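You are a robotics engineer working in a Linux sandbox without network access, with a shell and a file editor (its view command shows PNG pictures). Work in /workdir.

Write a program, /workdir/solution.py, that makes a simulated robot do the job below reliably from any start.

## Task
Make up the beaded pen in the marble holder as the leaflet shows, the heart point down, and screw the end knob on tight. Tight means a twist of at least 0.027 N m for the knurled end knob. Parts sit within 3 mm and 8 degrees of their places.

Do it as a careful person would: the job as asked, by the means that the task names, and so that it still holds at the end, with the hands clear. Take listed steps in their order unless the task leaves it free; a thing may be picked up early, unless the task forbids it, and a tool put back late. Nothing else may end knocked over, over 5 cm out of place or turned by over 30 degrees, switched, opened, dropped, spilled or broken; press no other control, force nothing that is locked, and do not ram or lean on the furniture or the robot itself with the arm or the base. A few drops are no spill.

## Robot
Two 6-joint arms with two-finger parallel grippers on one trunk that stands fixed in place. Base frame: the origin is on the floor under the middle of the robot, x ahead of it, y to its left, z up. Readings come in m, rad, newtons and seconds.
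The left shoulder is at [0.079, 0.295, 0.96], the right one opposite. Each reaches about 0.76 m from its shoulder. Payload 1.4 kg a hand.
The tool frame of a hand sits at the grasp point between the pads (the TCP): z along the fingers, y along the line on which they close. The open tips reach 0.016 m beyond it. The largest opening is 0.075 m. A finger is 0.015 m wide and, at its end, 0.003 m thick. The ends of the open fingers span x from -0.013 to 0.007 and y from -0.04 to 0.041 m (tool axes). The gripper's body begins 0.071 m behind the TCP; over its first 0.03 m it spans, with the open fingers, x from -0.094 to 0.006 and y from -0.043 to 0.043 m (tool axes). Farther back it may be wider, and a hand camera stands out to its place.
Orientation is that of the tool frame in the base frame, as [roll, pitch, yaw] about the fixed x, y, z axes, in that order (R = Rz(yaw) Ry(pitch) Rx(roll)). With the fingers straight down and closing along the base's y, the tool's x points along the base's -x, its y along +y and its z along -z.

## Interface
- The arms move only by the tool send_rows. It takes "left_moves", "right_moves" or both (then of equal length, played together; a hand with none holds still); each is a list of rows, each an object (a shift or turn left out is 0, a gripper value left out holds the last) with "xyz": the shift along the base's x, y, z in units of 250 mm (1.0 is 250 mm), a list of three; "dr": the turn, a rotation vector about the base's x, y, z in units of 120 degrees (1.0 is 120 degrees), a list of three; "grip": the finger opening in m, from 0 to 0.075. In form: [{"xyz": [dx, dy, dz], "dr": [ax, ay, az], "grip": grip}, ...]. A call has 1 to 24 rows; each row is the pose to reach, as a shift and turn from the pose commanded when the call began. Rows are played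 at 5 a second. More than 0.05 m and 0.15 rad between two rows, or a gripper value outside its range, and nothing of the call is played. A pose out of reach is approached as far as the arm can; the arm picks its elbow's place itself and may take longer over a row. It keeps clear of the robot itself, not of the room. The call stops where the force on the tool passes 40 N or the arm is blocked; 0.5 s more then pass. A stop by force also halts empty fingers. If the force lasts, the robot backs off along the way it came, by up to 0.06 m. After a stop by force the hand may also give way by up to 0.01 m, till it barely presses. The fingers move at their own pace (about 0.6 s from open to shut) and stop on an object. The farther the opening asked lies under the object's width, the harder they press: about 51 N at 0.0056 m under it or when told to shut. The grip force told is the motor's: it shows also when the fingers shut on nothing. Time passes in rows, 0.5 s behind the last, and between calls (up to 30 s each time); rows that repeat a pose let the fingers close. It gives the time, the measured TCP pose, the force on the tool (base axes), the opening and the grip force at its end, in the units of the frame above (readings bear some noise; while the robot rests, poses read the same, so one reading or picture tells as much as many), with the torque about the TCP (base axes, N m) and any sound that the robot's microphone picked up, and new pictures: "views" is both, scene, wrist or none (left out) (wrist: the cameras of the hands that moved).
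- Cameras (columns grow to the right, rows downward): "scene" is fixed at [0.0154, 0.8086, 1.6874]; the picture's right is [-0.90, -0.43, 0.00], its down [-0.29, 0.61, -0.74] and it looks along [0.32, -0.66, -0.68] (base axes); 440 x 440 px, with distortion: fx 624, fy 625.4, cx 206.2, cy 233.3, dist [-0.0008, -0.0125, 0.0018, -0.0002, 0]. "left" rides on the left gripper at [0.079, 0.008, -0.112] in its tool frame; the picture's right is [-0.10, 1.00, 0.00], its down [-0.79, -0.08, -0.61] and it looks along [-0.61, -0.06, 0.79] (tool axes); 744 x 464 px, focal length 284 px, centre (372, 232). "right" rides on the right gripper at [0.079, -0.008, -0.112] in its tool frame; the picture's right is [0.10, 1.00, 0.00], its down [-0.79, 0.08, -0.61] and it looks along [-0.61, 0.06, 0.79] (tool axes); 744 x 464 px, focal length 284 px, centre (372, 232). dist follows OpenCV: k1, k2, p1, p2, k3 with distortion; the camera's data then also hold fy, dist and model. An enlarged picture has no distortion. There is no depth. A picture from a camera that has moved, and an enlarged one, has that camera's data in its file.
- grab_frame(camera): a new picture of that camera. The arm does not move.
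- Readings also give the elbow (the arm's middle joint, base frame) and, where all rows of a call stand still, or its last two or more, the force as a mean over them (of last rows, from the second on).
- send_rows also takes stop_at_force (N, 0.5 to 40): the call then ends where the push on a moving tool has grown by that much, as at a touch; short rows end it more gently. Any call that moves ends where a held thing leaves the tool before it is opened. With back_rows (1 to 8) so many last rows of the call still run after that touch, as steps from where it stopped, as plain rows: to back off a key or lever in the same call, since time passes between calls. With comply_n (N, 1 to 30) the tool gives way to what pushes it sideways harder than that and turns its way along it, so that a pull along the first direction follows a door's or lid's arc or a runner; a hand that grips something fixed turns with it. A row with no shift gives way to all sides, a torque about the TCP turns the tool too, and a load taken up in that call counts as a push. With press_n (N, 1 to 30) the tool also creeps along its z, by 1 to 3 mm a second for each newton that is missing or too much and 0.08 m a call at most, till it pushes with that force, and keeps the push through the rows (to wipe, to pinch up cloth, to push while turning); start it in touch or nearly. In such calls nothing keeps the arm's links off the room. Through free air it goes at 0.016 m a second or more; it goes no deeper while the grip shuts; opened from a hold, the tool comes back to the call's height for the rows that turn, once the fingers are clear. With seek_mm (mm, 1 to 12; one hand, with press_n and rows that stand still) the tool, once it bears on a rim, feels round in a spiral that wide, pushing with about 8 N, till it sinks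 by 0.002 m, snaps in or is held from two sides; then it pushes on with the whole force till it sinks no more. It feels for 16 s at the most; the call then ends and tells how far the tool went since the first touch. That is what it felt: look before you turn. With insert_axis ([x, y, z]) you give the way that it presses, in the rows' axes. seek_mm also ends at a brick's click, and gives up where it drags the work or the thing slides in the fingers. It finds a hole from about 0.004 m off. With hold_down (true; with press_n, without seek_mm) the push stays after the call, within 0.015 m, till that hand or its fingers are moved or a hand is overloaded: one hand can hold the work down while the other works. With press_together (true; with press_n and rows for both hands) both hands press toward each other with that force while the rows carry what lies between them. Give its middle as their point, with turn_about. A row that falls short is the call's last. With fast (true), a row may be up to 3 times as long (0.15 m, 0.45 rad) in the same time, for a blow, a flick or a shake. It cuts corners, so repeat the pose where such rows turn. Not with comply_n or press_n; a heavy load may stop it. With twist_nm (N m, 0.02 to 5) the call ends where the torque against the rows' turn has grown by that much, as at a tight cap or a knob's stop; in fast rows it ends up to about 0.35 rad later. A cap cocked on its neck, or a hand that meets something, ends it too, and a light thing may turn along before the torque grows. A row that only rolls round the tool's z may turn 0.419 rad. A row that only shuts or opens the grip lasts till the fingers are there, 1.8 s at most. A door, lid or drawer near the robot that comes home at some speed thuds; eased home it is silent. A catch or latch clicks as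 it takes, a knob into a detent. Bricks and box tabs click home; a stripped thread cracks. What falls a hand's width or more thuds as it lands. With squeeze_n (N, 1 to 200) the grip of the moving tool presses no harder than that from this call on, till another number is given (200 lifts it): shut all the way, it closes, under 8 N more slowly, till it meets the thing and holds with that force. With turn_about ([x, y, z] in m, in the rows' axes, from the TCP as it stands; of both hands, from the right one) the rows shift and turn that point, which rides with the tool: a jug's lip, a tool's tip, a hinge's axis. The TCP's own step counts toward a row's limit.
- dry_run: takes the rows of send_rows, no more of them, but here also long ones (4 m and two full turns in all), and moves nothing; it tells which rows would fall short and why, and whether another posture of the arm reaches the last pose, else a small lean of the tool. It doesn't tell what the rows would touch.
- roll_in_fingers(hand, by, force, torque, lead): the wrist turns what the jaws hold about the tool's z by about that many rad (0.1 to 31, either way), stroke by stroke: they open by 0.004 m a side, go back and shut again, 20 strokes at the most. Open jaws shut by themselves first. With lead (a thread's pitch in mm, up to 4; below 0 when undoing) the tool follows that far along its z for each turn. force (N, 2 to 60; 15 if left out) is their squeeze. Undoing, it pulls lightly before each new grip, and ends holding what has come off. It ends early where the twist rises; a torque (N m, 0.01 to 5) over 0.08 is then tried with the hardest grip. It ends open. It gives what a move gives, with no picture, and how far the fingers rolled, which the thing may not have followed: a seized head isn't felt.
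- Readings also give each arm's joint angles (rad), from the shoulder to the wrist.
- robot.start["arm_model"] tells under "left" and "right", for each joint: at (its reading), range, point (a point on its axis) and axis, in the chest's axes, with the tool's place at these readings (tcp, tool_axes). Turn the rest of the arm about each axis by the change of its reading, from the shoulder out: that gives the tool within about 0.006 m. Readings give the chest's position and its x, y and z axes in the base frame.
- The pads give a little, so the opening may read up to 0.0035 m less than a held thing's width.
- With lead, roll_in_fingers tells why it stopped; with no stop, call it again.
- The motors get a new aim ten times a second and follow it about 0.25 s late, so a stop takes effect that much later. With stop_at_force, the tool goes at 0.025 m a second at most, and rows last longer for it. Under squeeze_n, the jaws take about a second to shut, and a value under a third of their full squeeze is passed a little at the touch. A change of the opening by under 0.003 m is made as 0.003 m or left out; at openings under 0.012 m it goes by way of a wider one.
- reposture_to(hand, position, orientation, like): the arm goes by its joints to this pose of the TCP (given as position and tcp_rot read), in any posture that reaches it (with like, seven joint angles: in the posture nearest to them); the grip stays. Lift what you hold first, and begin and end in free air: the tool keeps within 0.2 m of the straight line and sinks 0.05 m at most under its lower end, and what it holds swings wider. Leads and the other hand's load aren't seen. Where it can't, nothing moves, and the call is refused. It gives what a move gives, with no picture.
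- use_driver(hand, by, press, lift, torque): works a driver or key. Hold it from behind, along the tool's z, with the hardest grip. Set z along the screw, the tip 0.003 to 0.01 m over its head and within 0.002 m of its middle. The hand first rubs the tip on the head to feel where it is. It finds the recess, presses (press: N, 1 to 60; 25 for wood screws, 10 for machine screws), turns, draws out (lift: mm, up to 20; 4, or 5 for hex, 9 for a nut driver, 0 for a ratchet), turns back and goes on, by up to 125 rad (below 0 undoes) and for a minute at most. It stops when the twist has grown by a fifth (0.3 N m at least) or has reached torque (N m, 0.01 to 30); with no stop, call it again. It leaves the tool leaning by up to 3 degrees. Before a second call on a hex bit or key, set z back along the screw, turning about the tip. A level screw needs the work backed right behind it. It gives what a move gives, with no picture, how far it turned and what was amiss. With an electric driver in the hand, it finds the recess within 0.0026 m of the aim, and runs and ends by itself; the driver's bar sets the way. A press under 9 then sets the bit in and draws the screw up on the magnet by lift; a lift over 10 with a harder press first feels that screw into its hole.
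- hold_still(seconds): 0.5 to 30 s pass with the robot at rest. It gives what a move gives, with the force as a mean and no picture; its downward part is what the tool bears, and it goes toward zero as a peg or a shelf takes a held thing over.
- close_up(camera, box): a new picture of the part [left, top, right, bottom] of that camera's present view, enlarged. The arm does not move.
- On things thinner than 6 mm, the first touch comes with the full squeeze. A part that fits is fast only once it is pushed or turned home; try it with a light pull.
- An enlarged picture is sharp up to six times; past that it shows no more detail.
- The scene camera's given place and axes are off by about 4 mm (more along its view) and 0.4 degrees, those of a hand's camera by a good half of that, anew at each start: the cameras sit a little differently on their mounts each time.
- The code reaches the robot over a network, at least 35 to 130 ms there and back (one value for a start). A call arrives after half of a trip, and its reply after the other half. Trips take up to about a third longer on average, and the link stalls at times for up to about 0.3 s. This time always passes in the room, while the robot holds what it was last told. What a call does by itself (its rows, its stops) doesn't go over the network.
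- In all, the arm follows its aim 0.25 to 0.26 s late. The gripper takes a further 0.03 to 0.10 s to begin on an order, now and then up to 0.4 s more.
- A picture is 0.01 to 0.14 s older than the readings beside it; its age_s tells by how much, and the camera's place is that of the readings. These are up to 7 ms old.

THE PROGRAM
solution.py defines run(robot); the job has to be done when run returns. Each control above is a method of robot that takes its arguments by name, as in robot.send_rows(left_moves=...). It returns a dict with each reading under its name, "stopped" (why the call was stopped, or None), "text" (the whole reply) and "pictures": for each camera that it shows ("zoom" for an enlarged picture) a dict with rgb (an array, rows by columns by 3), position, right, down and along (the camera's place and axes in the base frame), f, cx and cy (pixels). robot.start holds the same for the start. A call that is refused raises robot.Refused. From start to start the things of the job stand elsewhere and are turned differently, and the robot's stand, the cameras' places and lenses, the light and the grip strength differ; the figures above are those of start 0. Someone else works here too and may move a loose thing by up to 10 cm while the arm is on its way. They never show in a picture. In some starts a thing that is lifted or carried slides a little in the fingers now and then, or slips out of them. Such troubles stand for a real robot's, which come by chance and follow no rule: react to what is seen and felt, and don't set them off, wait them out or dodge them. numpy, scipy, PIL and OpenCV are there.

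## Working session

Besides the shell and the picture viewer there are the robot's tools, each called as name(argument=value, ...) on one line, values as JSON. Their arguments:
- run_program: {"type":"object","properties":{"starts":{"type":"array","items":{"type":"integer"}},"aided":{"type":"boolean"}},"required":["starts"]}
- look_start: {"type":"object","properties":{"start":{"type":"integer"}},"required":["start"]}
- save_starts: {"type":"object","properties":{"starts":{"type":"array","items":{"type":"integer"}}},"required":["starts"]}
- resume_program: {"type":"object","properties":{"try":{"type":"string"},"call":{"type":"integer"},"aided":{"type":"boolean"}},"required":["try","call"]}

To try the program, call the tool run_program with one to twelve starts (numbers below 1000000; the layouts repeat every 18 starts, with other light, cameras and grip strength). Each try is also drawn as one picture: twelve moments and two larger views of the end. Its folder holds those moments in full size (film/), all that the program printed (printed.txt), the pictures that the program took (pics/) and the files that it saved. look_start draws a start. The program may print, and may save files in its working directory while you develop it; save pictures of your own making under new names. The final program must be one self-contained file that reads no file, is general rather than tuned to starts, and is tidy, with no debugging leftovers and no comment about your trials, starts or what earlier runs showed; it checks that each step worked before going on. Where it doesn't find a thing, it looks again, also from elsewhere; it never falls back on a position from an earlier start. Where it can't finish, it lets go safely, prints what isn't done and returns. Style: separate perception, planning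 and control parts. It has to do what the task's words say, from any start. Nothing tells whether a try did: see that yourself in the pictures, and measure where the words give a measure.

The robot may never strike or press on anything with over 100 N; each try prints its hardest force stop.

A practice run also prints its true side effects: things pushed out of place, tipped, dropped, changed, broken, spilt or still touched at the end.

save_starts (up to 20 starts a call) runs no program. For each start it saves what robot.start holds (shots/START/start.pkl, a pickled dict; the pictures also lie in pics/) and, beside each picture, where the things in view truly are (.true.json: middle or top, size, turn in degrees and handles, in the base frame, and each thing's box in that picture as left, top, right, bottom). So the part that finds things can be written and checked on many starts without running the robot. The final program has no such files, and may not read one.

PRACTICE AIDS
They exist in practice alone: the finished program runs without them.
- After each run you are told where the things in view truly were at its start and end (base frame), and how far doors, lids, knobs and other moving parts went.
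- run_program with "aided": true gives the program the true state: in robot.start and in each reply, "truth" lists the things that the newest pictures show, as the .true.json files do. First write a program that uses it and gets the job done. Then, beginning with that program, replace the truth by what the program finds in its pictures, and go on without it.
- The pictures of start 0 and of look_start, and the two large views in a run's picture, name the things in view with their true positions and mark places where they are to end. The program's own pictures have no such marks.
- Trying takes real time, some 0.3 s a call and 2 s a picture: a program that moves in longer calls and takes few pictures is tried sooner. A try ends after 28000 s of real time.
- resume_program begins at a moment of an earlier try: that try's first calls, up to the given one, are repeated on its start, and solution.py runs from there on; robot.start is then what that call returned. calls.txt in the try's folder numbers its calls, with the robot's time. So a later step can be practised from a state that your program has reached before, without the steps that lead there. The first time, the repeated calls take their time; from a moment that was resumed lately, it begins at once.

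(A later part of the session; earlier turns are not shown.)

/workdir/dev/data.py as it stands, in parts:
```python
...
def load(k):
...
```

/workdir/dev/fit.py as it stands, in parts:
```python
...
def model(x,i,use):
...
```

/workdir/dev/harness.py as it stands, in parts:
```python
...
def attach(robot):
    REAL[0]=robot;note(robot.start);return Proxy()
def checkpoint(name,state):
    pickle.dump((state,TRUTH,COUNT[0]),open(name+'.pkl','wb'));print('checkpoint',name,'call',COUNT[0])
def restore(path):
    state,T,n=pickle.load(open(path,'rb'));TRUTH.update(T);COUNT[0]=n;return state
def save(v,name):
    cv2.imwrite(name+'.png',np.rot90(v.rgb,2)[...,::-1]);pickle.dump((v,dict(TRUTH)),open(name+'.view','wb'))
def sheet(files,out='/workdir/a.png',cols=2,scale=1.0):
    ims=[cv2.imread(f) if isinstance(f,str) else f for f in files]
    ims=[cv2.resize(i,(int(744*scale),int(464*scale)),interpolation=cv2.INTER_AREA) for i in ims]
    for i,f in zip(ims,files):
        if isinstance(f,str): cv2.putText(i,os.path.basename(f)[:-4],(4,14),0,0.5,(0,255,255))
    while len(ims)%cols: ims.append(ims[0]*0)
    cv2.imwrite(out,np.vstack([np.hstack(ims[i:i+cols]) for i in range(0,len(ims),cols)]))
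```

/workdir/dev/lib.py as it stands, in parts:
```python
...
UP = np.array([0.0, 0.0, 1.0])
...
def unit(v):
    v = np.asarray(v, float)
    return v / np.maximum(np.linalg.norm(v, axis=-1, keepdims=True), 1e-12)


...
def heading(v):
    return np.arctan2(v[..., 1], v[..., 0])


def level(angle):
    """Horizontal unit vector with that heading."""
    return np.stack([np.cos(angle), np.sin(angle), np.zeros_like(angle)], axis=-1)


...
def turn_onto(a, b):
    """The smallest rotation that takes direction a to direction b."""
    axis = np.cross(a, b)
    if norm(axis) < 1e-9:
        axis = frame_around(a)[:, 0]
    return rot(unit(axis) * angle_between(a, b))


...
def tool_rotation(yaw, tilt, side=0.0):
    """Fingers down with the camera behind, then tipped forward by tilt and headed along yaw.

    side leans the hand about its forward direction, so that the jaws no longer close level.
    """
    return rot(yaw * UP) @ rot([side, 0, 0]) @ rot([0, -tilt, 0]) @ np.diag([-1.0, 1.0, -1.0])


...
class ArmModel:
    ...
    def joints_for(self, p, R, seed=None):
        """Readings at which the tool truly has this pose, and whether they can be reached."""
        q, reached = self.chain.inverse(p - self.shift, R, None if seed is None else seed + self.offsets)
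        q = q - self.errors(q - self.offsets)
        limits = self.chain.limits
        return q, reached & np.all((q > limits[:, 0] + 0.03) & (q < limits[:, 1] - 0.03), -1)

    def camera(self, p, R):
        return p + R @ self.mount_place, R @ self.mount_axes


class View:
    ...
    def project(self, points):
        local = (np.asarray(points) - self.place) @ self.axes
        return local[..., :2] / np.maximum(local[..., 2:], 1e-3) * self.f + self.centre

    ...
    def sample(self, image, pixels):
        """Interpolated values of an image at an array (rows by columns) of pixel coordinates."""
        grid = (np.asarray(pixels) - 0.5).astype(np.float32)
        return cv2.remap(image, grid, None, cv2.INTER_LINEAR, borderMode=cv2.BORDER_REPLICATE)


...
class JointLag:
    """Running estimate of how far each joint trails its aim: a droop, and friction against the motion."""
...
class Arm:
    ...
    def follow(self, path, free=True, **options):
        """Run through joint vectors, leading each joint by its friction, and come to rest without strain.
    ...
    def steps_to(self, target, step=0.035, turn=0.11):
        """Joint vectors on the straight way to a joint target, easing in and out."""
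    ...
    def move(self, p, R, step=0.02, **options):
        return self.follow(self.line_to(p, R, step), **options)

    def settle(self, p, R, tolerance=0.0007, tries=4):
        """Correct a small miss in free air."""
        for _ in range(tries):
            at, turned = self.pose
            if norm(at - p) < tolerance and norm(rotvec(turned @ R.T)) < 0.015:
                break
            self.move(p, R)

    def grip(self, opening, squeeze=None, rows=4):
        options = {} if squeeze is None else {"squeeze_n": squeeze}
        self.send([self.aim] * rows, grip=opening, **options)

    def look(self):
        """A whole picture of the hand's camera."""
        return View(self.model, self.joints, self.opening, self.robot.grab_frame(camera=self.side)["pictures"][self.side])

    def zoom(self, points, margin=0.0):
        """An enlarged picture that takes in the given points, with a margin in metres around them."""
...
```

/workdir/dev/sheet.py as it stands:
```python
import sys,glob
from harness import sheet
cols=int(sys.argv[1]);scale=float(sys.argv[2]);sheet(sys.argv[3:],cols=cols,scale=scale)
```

```bash
cd /workdir; d=$(ls -d runs/010*); echo $d; head -36 $d/log.txt; awk -F'ask' '{print $1}' $d/log.txt | tail -n +37 | tr '\n' ' ' | sed 's/  */ /g' | fold -w 200
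```

```text
runs/010_start3
[0.4 0.6 0.9] ask [  -0.3   16.    88.  -108.5    7.    -1.5] got [   0.    13.6   89.  -109.8   12.4   -1.9] fr [ 3.  10.2  7.9  4.5  2.8  5.7]
[0.8 0.5 0.8] ask [-0.3  2.4 -1.   1.3 -5.4  0.4] got [ 0.   1.9 -2.4  0.6  0.   0. ] fr [ 3.  10.3  7.4  4.8  5.6  5.7]
[0.4 0.4 0.7] ask [-0.3  0.6  1.4  0.7 -5.4  0.4] got [ 0.   0.2 -0.4  1.7 -1.5 -0.1] fr [ 3.  10.3  7.8  4.8  6.3  5.7]
[ 0.2 -0.1  0.5] ask [-0.3  0.4  1.8 -1.  -3.9  0.5] got [ 0.   0.1  0.3 -0.3 -3.1  0. ] fr [ 3.  10.3  8.   5.   6.3  5.7]
[-0.1  0.1  0.3] ask [-0.3  0.2  1.5 -0.7 -0.8  0.5] got [0.  0.  0.3 1.2 0.  0. ] fr [ 3.  10.3  8.1  5.   6.3  5.7]

[0.4 0.6 0.2] ask [ 1.4  1.8  0.9 -3.3  0.1  2. ] got [ 0.   0.8  2.3 -5.   0.   0. ] fr [ 3.1 10.3  8.   4.8  6.3  6.3]
[-0.2 -0.2 -0.4] ask [ 1.4  1.1 -1.3  1.7  0.1  2. ] got [1.9 1.  0.3 0.  0.  1.9] fr [ 3.  10.3  8.4  5.5  6.3  6.3]
[-0.2 -0.2 -0.4] ask [-0.6  0.1 -1.6  1.7  0.1  0.1] got [ 0.   0.1 -0.1  0.   0.   0. ] fr [ 3.  10.3  8.6  5.8  6.3  6.3]
[-0.3 -0.2 -0.3] ask [-0.6 -0.  -1.6  1.7  0.1  0.1] got [ 0.   0.  -0.4  1.   0.   0.3] fr [ 3.  10.3  8.7  5.9  6.3  6.3]
[-0.3 -0.2 -0.3] ask [-0.6 -0.  -1.2  0.7  0.1 -0.2] got [ 0.   0.9 -1.8  2.1  0.   0.3] fr [ 3.  10.3  8.7  5.9  6.3  6.3]

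[-0.9 -1.4  0. ] ask [-9.   4.2  1.3 -7.2 -4.2 -7.8] got [-7.3  5.  -0.6 -4.2 -9.4 -9.1] fr [ 3.8 10.3  9.1  6.4  6.   6. ]
[-0.2  0.1 -0.4] ask [-1.8 -0.8  2.  -3.   5.3  1.3] got [-0.4 -0.2  2.2 -2.4 10.1  4. ] fr [ 4.  10.6  9.   6.5  4.6  5.3]
[-0.1  0.4 -0.4] ask [-1.4 -0.6 -0.2 -0.6 -4.8 -2.7] got [-2.1  0.   0.  -0.1 -4.9 -2.4] fr [ 3.9 10.6  9.   6.5  4.6  5.4]
[ 0.1  0.3 -0.2] ask [ 0.7 -0.6 -0.2 -0.5  0.  -0.3] got [ 0.   0.  -0.5 -0.3 -0.   0. ] fr [ 3.9 10.6  9.   6.5  4.6  5.4]
[ 0.1  0.3 -0.2] ask [ 0.7 -0.6  0.3 -0.3  0.1 -0.3] got [0. 0. 0. 0. 0. 0.] fr [ 3.9 10.6  9.   6.5  4.6  5.4]

[ 0.5  1.  -3.6] ask [ 12.2 -14.7  15.9  -1.7   5.8   9.7] got [ 9.3 -7.9 18.4 -6.2  3.7  9.5] fr [ 4.7 11.6  8.9  6.2  4.9  5.4]
[-0.6 -0.1 -1.1] ask [ 3.  -6.9 -2.5  4.4  2.1  0.2] got [ 4.7 -3.4 -5.2  9.3  4.9  0. ] fr [ 4.5 11.8  8.2  5.   4.7  5.4]
[-0.4 -0.8 -0.9] ask [-1.7 -3.5  2.7 -4.9 -2.8  0.2] got [ 0.   0.1 -0.3 -2.  -3.4  0.1] fr [ 5.1 12.1  8.7  5.5  4.5  5.4]
[-0.   0.5  0. ] ask [-1.7 -3.6  3.  -2.9  0.5  0. ] got [-2.8 -3.   1.4 -0.2  0.   0. ] fr [ 5.  12.1  8.9  5.8  4.5  5.4]
[-0.1  0.5 -1.1] ask [ 1.  -0.6  1.7 -2.7  0.5  0. ] got [ 0.  -0.2  5.1 -5.6  0.   0. ] fr [ 5.3 12.1  8.7  5.6  4.5  5.4]

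[0.6 0.1 1.2] ask [  1.5  -7.3  17.6 -11.2   0.7   0.4] got [ 0.5 -8.  14.3 -9.3  0.   0. ] fr [ 5.4 12.1  8.9  5.7  4.5  5.4]
[ 0.2 -0.1  0. ] ask [ 1.   0.6  3.3 -1.9  0.7  0.4] got [ 0.8 -0.2  5.1 -4.9  0.   0. ] fr [ 5.4 12.1  8.8  5.5  4.5  5.4]
[-0.7  0.3  0.1] ask [ 0.2  0.8 -1.8  3.   0.7  0.4] got [ 0.   0.  -1.9  6.5  0.   0. ] fr [ 5.4 12.5  8.7  4.7  4.5  5.4]
[ 0.4 -0.2  0.6] ask [ 0.2  0.8  0.1 -3.5  0.7  0.4] got [ 0.   0.4 -0.8 -4.6  0.   0. ] fr [ 5.4 12.6  8.7  4.5  4.5  5.4]
[ 0.3 -0.2  0.4] ask [0.2 0.4 0.9 1.1 0.7 0.4] got [ 0.   0.   0.6 -0.1  0.   0. ] fr [ 5.4 12.6  8.8  4.9  4.5  5.4]

down [-0.5  0.2 -0.6]
down [ 0.4 -0.2  2.1]
down [-0.7  0.3  1. ]
down [-0.4  0.1 -2.1]
down [-0.1  0.   0.3]
down [ 0.6 -0.3  1.7]
[ 0.3 -0.2 1. ] [ 0.4 -0.1 -0.3] [ 0.6 0.8 -0.4] [0.8 0.4 0. ] [-0.1 0.8 -0.8] [ 0.4 -0.5 1.3] [-1.6 0.3 -3.1] [ 1.5 -0.5 0.2] [ 0.6 -0. -1. ] [ 0.1 0.2 -0.7] [ 0.3 -0.6 2.5] [ 0.1 -0.5 -0.5] [-1.7 0.
3 -1.9] [ 0.2 -0.5 -0.8] [ 0.2 -0.5 1.1] [-0.6 0.5 -1.1] [ 0.7 -0. 2.3] [ 0.4 -0.8 2. ] [-0.4 0. -1.3] [-0.9 0.6 -1.7] [ 0.5 0.7 -1.4] [-0.3 -1.1 1.1] [-0.1 0.5 0.9] [-0.4 0.8 -1. ] [ 0.3 -0.7 -0.4] d
own [0.6 0. 1. ] down [-0.4 0.5 -1.4] down [-0. 0.3 1. ] down [-0.4 -0.6 0.6] down [ 0.2 -0.3 -1. ] down [-0.4 0.2 -0.9] [-2.2 0.3 -3.4] [-0.5 0.2 -0.9] [ 0.4 -0.3 0.7] [-0.1 0.2 -1.1] [0.1 0.2 0.5] [
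 0.1 1.6 -1. ] [-0.3 0.6 -0.4] [ 0.7 -0.3 0.3] [-0.9 0.8 0.2] [-0.5 0.1 -0.7] [ 0.4 -0.2 0.2] [ 0.8 -0.6 1. ] [-0.8 0.3 -1.5] [-0.8 0.3 -0.9] [-0.2 -0. -0.2] [-0.8 0.3 1. ] [ 1.1 -0.7 -0.3] [ 0.9 -0.6
 0.9] [ 0.3 -0.3 0.3] [-0. -0.1 -0.1] [-0.5 0.7 0.6] [-0.3 0.2 -0.9] [ 1.4 -0.7 1.9] [ 0. 0. -0.2] [ 0.3 0.2 -0.2] down [ 0.3 0.2 -0.1] down [ 0.9 -0.1 0.1] down [-0.5 0.6 -1.2] down [-0.4 0.5 -0.5] d
own [-0.1 0.4 1.4] down [-0.3 0.5 -0.3] [ 0.7 -0.5 -0.1] [ 0.1 0.2 -1.4] [ 0.3 0.1 -2.2] [0.4 0.2 1.3] [-0.4 0.3 -0.2] [ 0.5 -0.5 1.5] [ 0.3 -0.3 0.5] [ 0.1 -0.3 0.5] [-1.6 0.2 -1.7] [-0.3 -0.3 0.2] [
 0.4 0.1 -2. ] [0.3 0. 0.2] [0.5 0.2 0.5] [0.2 0.3 0.4] [0.1 0.3 0.1] [-0.6 -0.5 -1.3] [-0.4 -0.2 -0.8] [-0.1 -0.3 -0.4] [-0.1 -0.2 -0.5] [-0.1 -0.2 -0.5] [0.4 0.8 3.5] [ 0.2 0.6 -1.8] [ 0.2 0.3 -1.6]
 [ 0.3 0.1 -0. ] [ 0.3 -0. -0. ] down [-0.2 0.1 -0.4] down [-0.1 0.3 1. ] down [ 0.1 0.2 -0.6] down [ 0.3 0.2 -0.5] down [ 0.3 0.2 -0.4] down [ 0.2 0.2 -0.3] 
```

```bash
cd /workdir; cat > solution.py <<'E'
import sys
sys.path.insert(0,'/workdir/dev')
from harness import *
D=np.radians
def jump(a,p,R):
    q,ok=a.model.joints_for(np.array(p),R);assert ok,(p,q)
    a.follow(a.steps_to(q))
def aim_cam(a,target,yaw,tilt,dist):
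    R=tool_rotation(D(yaw),D(tilt));c,A=a.model.camera(np.zeros(3),R)
    d=A@unit([0,-0.35,1]);jump(a,target-d*dist-c,R)
def run(robot):
    attach(robot);L,Rt,off,V=restore('/workdir/runs/009_start3/survey.pkl')
    L.lag=JointLag();Rt.lag=JointLag()
    c=np.array([0.38,0.1,0.88]);R=tool_rotation(0,0);jump(L,c,R);L.grip(0.016)
    aim_cam(Rt,c+[0.02,0,0.05],90,60,0.33)
    for k,(yaw,tilt,g) in enumerate([(0,0,0.016),(-90,0,0.016),(-90,0,0.075),(-45,30,0.016),(80,0,0.016)]):
        jump(L,c,tool_rotation(D(yaw),D(tilt)));L.grip(g)
        p,R=L.pose
        v=Rt.zoom(np.array([p+R@[-0.02,0,-0.08]]),0.11);v.other=(p,R,L.opening);save(v,'g%d'%k)
        v=Rt.zoom(p,0.04);v.other=(p,R,L.opening);save(v,'h%d'%k)
E
```

```text
(no output)
```

resume_program(try="009_start3", call=35)

```text
start 3: the program ran to its end; ended at 112 s after 24 calls; force stops 0; side effects: none; picture: runs/011_start3/film.png
truly, at the start (base frame, m): marble pen holder middle [0.486, 0.095, 0.762], turned 9.0 degrees; pen barrel middle [0.421, 0.284, 0.761], turned 95.0 degrees; purple bead middle [0.57, -0.102, 0.747], turned 118.0 degrees; gold spacer middle [0.469, 0.174, 0.744], turned -113.0 degrees; heart bead middle [0.574, 0.023, 0.75], turned 65.0 degrees; gold spacer middle [0.398, 0.009, 0.744], turned 2.0 degrees; green bead middle [0.365, 0.039, 0.747], turned -165.0 degrees; knurled end knob middle [0.497, 0.216, 0.748], turned 128.0 degrees; washi dispenser middle [0.487, -0.22, 0.78], turned -90.0 degrees; bead board middle [0.485, -0.06, 0.748], turned -90.0 degrees; pen rest middle [0.419, 0.313, 0.75], turned -85.0 degrees
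truly, at the end (base frame, m): marble pen holder middle [0.486, 0.095, 0.762], turned 9.0 degrees; pen barrel middle [0.421, 0.284, 0.761], turned 95.0 degrees; purple bead middle [0.57, -0.102, 0.747], turned 118.0 degrees; heart bead middle [0.574, 0.023, 0.75], turned 65.0 degrees; gold spacer middle [0.398, 0.009, 0.744], turned 2.0 degrees; green bead middle [0.365, 0.039, 0.747], turned -165.0 degrees; knurled end knob middle [0.497, 0.216, 0.748], turned 128.0 degrees; bead board middle [0.485, -0.06, 0.748], turned -90.0 degrees; pen rest middle [0.419, 0.313, 0.75], turned -85.0 degrees; washi dispenser middle [0.487, -0.22, 0.78], turned -90.0 degrees; leaflet middle [0.704, 0.09, 0.883], turned -90.0 degrees; leaflet middle [0.703, -0.35, 0.883], turned -90.0 degrees
```

```bash
cd /workdir/runs/011_start3; cat > /workdir/dev/grid.py <<'E'
from harness import *
def gridded(name,plane,step,ext):
    v,T=pickle.load(open(name+'.view','rb'));p,R,o=v.other
    im=cv2.resize((255*(v.rgb/255.)**0.55).astype(np.uint8)[...,::-1],None,fx=1,fy=1).copy()
    a=np.eye(3)[plane]
    for u in np.arange(-ext,ext+1e-6,step):
        for z in np.arange(-2*ext,0.021,step):
            px=v.project(p+R@(a*u+z*UP));big=abs(u)<1e-6 or abs(z)<1e-6
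            cv2.circle(im,tuple(np.round(px-.5).astype(int)),2 if big else 1,(0,0,255) if big else (0,255,255),-1)
    return np.rot90(im,2).copy()
sheet([gridded('g0',0,0.02,0.12),gridded('h0',0,0.005,0.04),gridded('g1',1,0.02,0.12),gridded('h1',1,0.005,0.04),gridded('g2',1,0.02,0.12),gridded('h3',1,0.005,0.0),gridded('g3',1,0.02,0.0),gridded('g4',1,0.02,0.12)])
E
PYTHONPATH=/workdir/dev python3 /workdir/dev/grid.py
```

```text
Traceback (most recent call last):
  File "/workdir/dev/grid.py", line 1, in <module>
    from harness import *
  File "/workdir/dev/harness.py", line 3, in <module>
    from lib import *
  File "/workdir/dev/lib.py", line 6, in <module>
    import cv2
ModuleNotFoundError: No module named 'cv2'
```

View /workdir/a.png

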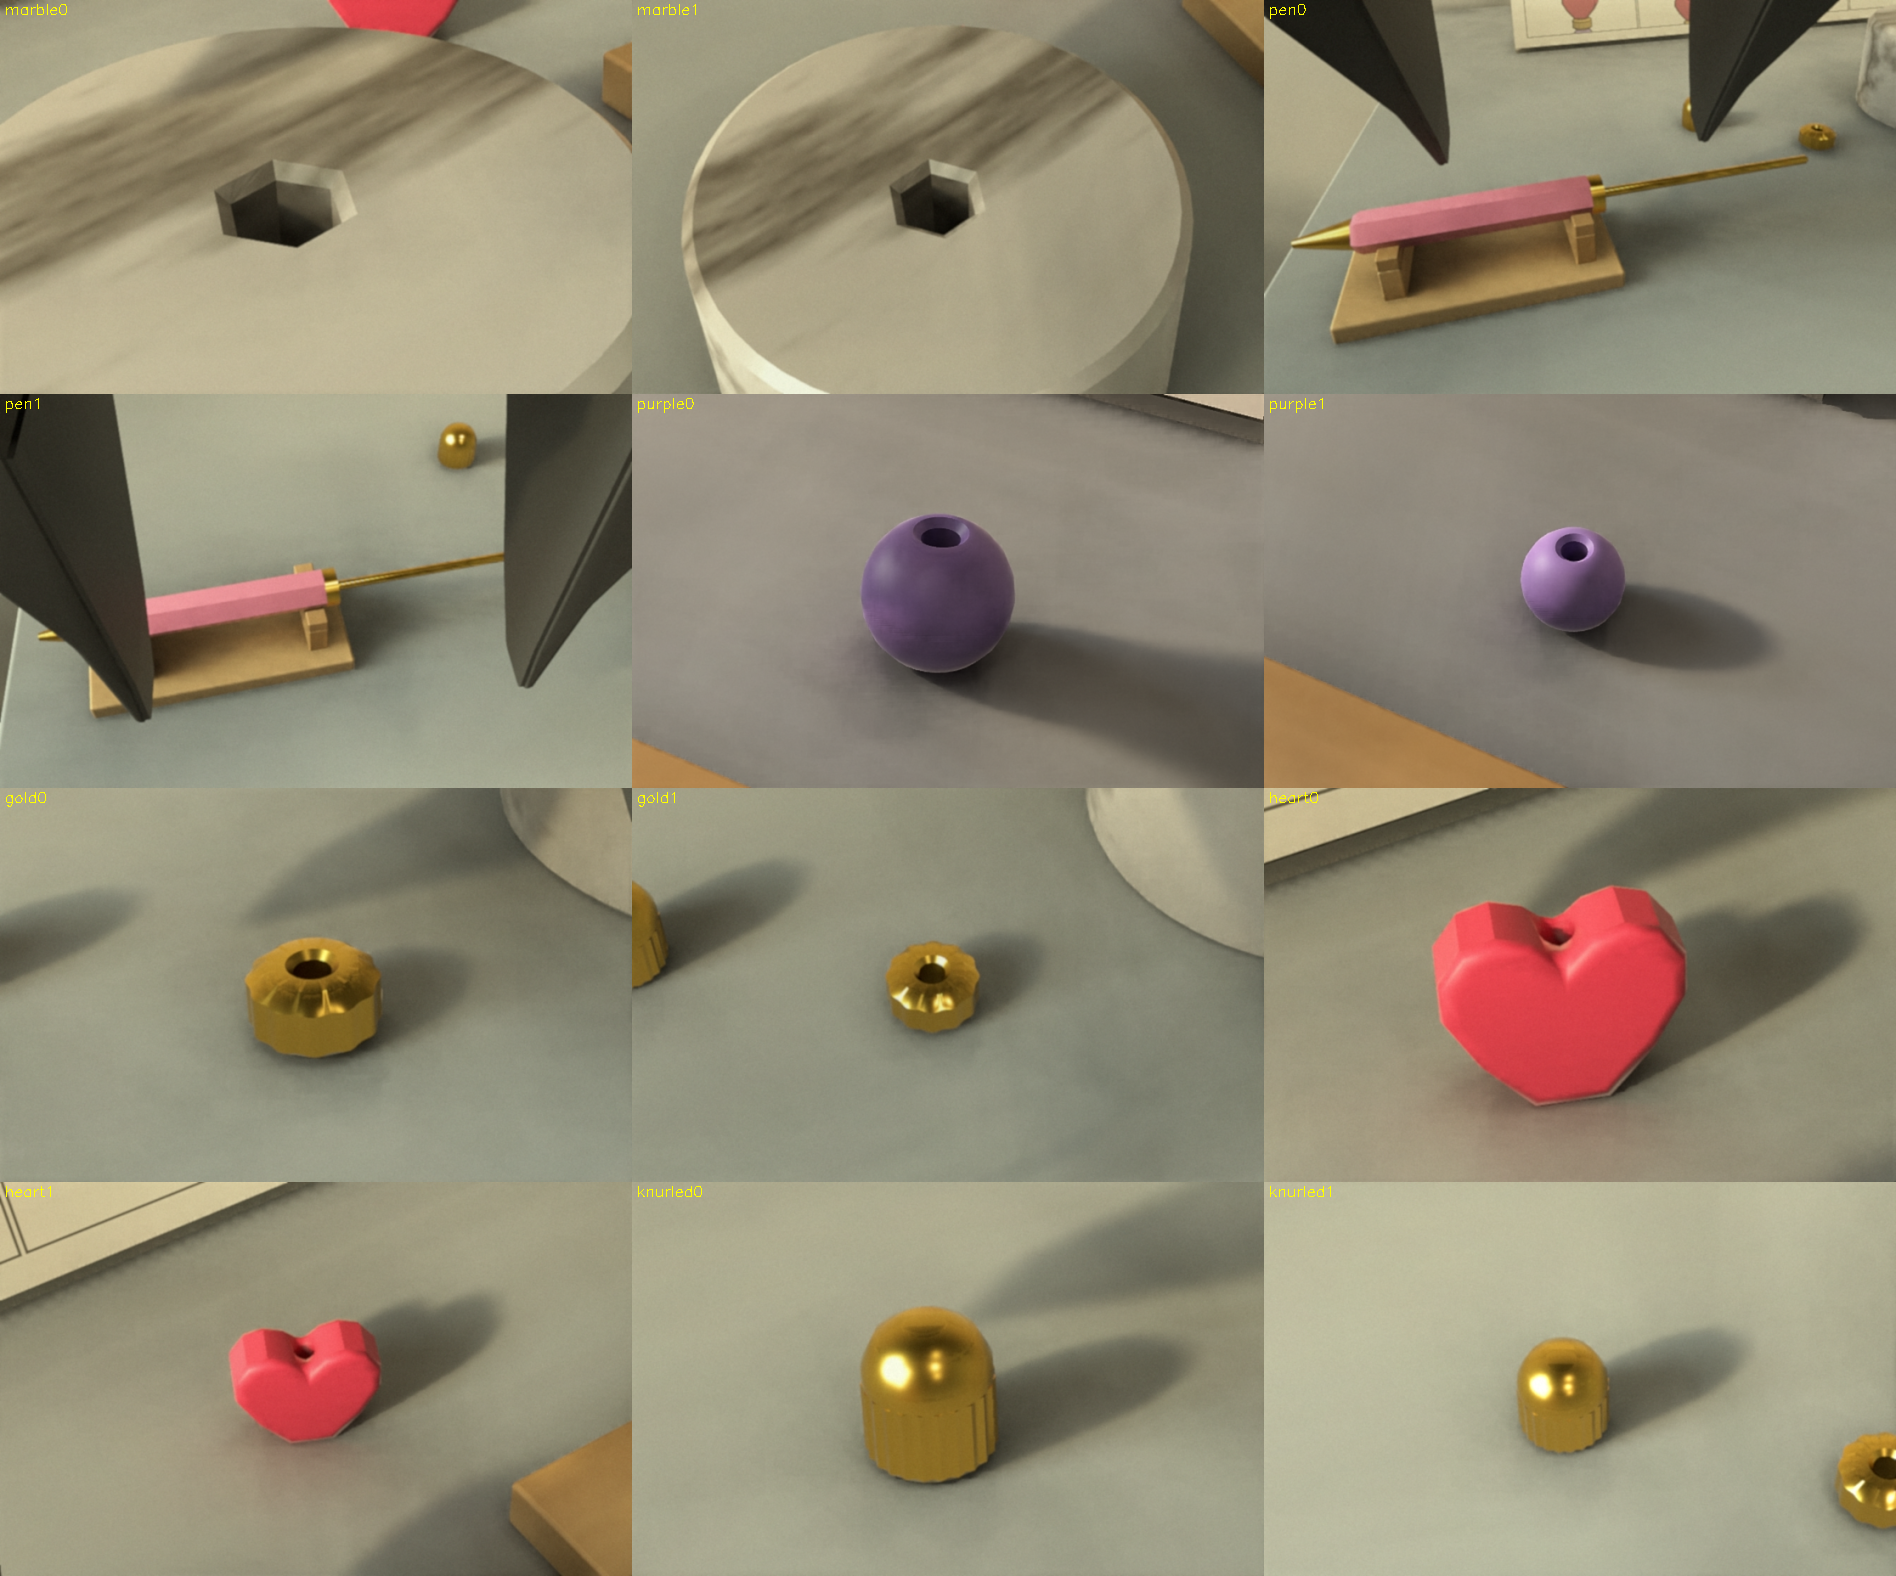

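```bash
cd /workdir/runs/011_start3; python3 /workdir/dev/grid.py && echo ok
```

```text
ok
```

View /workdir/a.png

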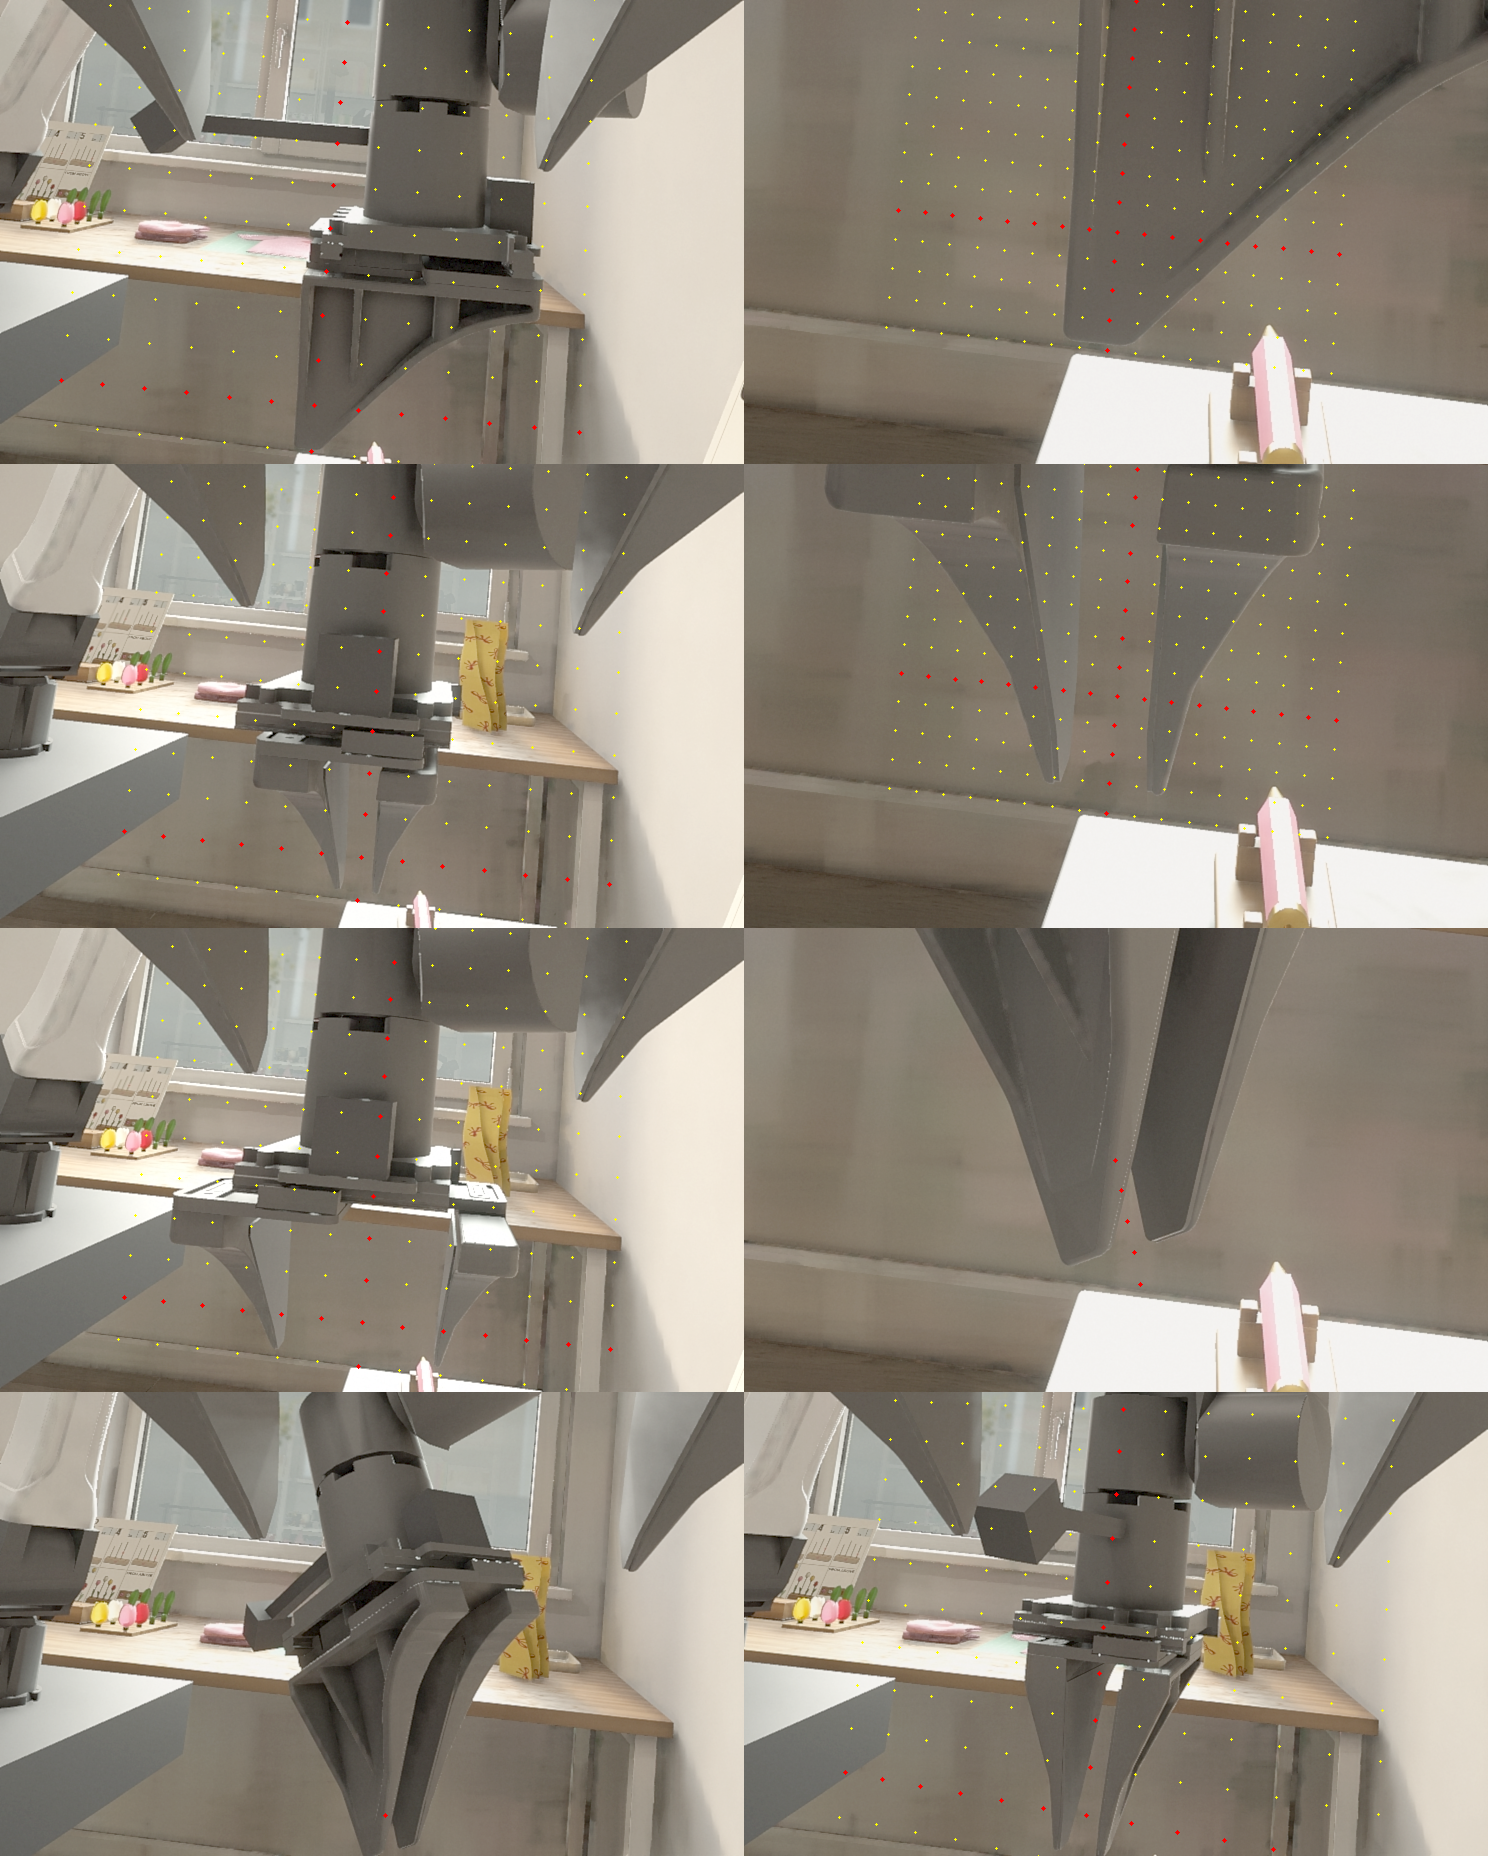

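```bash
cd /workdir
cat > dev/rect.py <<'E'
from harness import *
def rect(v,c,ex,ey,w,h,res,step=0.005):
    X,Y=np.meshgrid(np.arange(-w,w,res),np.arange(h,-h,-res))
    im=v.sample(v.rgb,v.project(c+X[...,None]*ex+Y[...,None]*ey))[...,::-1].copy()
    for x in np.arange(-int(w/step),int(w/step)+1)*step:
        for y in np.arange(-int(h/step),int(h/step)+1)*step:
            cv2.circle(im,(int(round((x+w)/res)),int(round((h-y)/res))),2 if abs(x)<1e-6 or abs(y)<1e-6 else 1,(255,255,0),-1)
    return im
def ld(n): return pickle.load(open(n+'.view','rb'))
if __name__=='__main__':
    off=np.array([-4,1.2,-3.7])/1000;os.chdir('/workdir/runs/009_start3')
    v,T=ld('pen0');c=np.array(T['pen barrel'][0]['centre'])+off;ex=level(np.radians(95));d=unit(c-v.place)
    a=rect(v,c,-ex,unit(np.cross(d,ex))*np.sign(np.cross(d,ex)[2]),0.09,0.025,0.00012)
    v,T=ld('marble1');c=np.array(T['marble pen holder'][0]['centre'])+off+0.022*UP
    b=rect(v,c,np.array([1.,0,0]),np.array([0,1.,0]),0.045,0.045,0.00012)
    b2=rect(v,c,np.array([1.,0,0]),np.array([0,1.,0]),0.015,0.015,0.00004,0.002)
    cv2.imwrite('/workdir/a.png',np.vstack([a[:,:1500],np.hstack([b[:750,:750],b2[:750,:750]])]))
E
python3 dev/rect.py
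```

```text
(no output)
```

View /workdir/a.png

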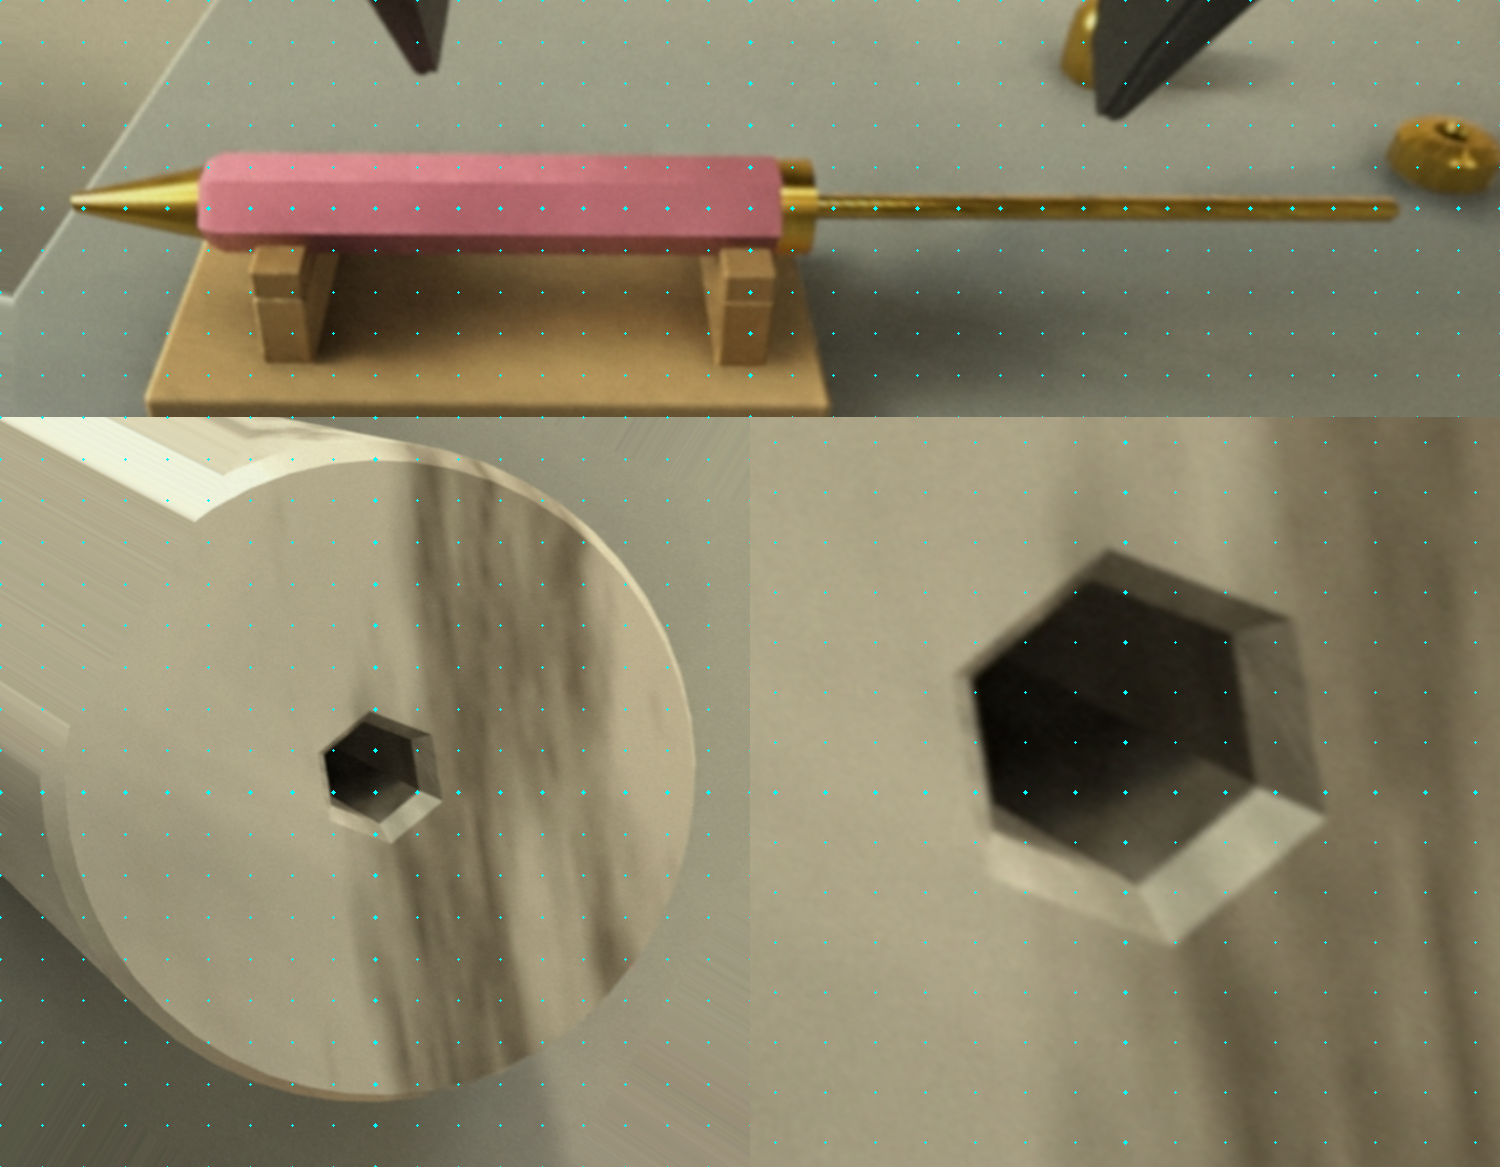

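```bash
cd /workdir
cat > dev/xp.py <<'E'
from harness import *
D=np.radians
def jump(a,p,R):
    q,ok=a.model.joints_for(np.array(p),R);assert ok,(p,q)
    a.follow(a.steps_to(q))
def aim_cam(a,target,yaw,tilt,dist):
    R=tool_rotation(D(yaw),D(tilt));c,A=a.model.camera(np.zeros(3),R)
    d=A@unit([0,-0.25,1]);jump(a,target-d*dist-c,R)
def tr(n,k=0):
    t=TRUTH[n][k];return n,t['centre'],t['yaw'],t['tilt']
def both(L,Rt,c,m,name):
    for a in(L,Rt):
        v=a.zoom(c,m);v.other=(*L.pose,L.opening);save(v,name+a.side[0])
E
cat > solution.py <<'E'
import sys
sys.path.insert(0,'/workdir/dev')
from xp import *
def run(robot):
    attach(robot);L,Rt,off,V=restore('/workdir/runs/009_start3/survey.pkl')
    L.lag=JointLag();Rt.lag=JointLag()
    ax=-level(D(95));tip=np.array([0.421,0.284,0.761])+off-0.0795*ax;g=tip+0.062*ax
    R=tool_rotation(heading(ax),D(-20));p=g-R@[0.0,0,0.009]
    L.grip(0.026);jump(L,p+0.08*UP,R);L.move(p+0.02*UP,R);L.settle(p+0.02*UP,R);L.move(p,R,step=0.005);L.settle(p,R)
    save(L.zoom(g,0.03),'b0');p0,R0=L.pose
    L.grip(0.0,squeeze=25,rows=8);print(L.opening,L.reply['left_gripper_force']);save(L.zoom(g,0.03),'b1')
    L.move(p+0.06*UP,R,step=0.01);save(L.look(),'b2');print(L.opening,tr('pen barrel'))
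    tip_l=R0.T@(tip-p0);ax_l=R0.T@ax
    hole=np.array([0.4862,0.0952,0.784])+off
    R=tool_rotation(D(9-60),D(70));R=turn_onto(R@ax_l,UP)@R
    aim_cam(Rt,hole+0.03*UP,60,30,0.25)
    jump(L,np.array([0.42,0.2,0.95]),tool_rotation(D(-60),D(30)))
    p=hole-R@tip_l;jump(L,p+0.04*UP,R);L.move(p+0.004*UP,R);L.settle(p+0.004*UP,R)
    both(L,Rt,hole+0.02*UP,0.035,'i0');print(L.opening,tr('pen barrel'))
    checkpoint('hover',(L,Rt,off,p,R,hole))
E
```

```text
(no output)
```

resume_program(try="009_start3", call=35, aided=true)

```text
start 3: the program ran to its end; ended at 108 s after 18 calls; force stops 0; side effects: bp rest tipped; bp rest is still touched; picture: runs/012_start3/film.png
truly, at the start (base frame, m): marble pen holder middle [0.486, 0.095, 0.762], turned 9.0 degrees; pen barrel middle [0.421, 0.284, 0.761], turned 95.0 degrees; purple bead middle [0.57, -0.102, 0.747], turned 118.0 degrees; gold spacer middle [0.469, 0.174, 0.744], turned -113.0 degrees; heart bead middle [0.574, 0.023, 0.75], turned 65.0 degrees; gold spacer middle [0.398, 0.009, 0.744], turned 2.0 degrees; green bead middle [0.365, 0.039, 0.747], turned -165.0 degrees; knurled end knob middle [0.497, 0.216, 0.748], turned 128.0 degrees; washi dispenser middle [0.487, -0.22, 0.78], turned -90.0 degrees; bead board middle [0.485, -0.06, 0.748], turned -90.0 degrees; pen rest middle [0.419, 0.313, 0.75], turned -85.0 degrees
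truly, at the end (base frame, m): marble pen holder middle [0.486, 0.095, 0.762], turned 9.0 degrees; pen barrel middle [0.391, 0.269, 0.746], turned -160.0 degrees; gold spacer middle [0.469, 0.174, 0.744], turned -113.0 degrees; heart bead middle [0.574, 0.023, 0.75], turned 65.0 degrees; gold spacer middle [0.398, 0.009, 0.744], turned 2.0 degrees; green bead middle [0.365, 0.039, 0.747], turned -165.0 degrees; knurled end knob middle [0.497, 0.216, 0.748], turned 128.0 degrees; pen rest middle [0.492, 0.083, 0.838], turned 157.0 degrees; bead board middle [0.485, -0.06, 0.748], turned -90.0 degrees; leaflet middle [0.704, 0.09, 0.883], turned -90.0 degrees; washi dispenser middle [0.487, -0.22, 0.78], turned -90.0 degrees
0.0228 21.7
0.0228 ('pen barrel', [0.421, 0.284, 0.818], -118.0, 90)
0.0228 ('pen barrel', [0.391, 0.269, 0.746], -160.0, 90)
checkpoint hover call 53
```

```bash
cd /workdir/runs/012_start3; python3 ../../dev/sheet.py 2 0.9 b0.png b1.png b2.png i0l.png i0r.png
```

```text
(no output)
```

View /workdir/a.png

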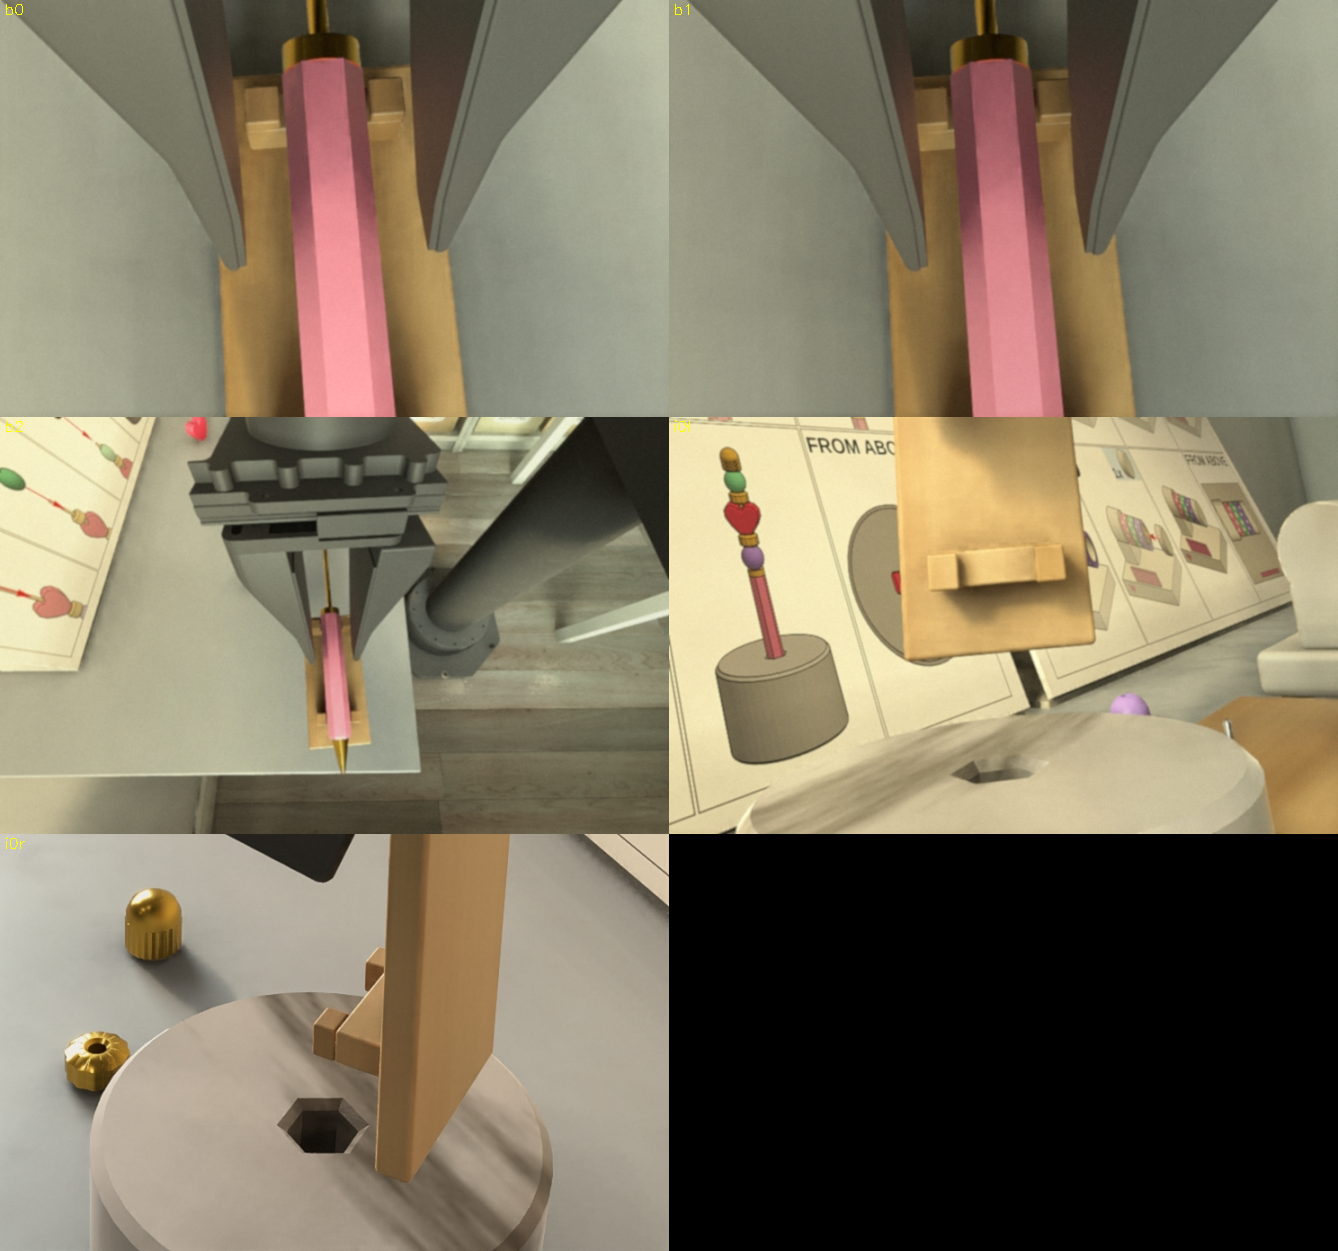

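```bash
cd /workdir; sed -i 's/g=tip+0.062\*ax/g=tip+0.054*ax/; s/p=g-R@\[0.0,0,0.009\]/p=g-R@[0.0,0,0.010]/; s/L.grip(0.026)/L.grip(0.024)/' solution.py
sed -i "s/    L.move(p+0.06\*UP,R,step=0.01)/    assert L.opening<0.013\n    L.move(p+0.06*UP,R,step=0.01)/" solution.py
```

```text
(no output)
```

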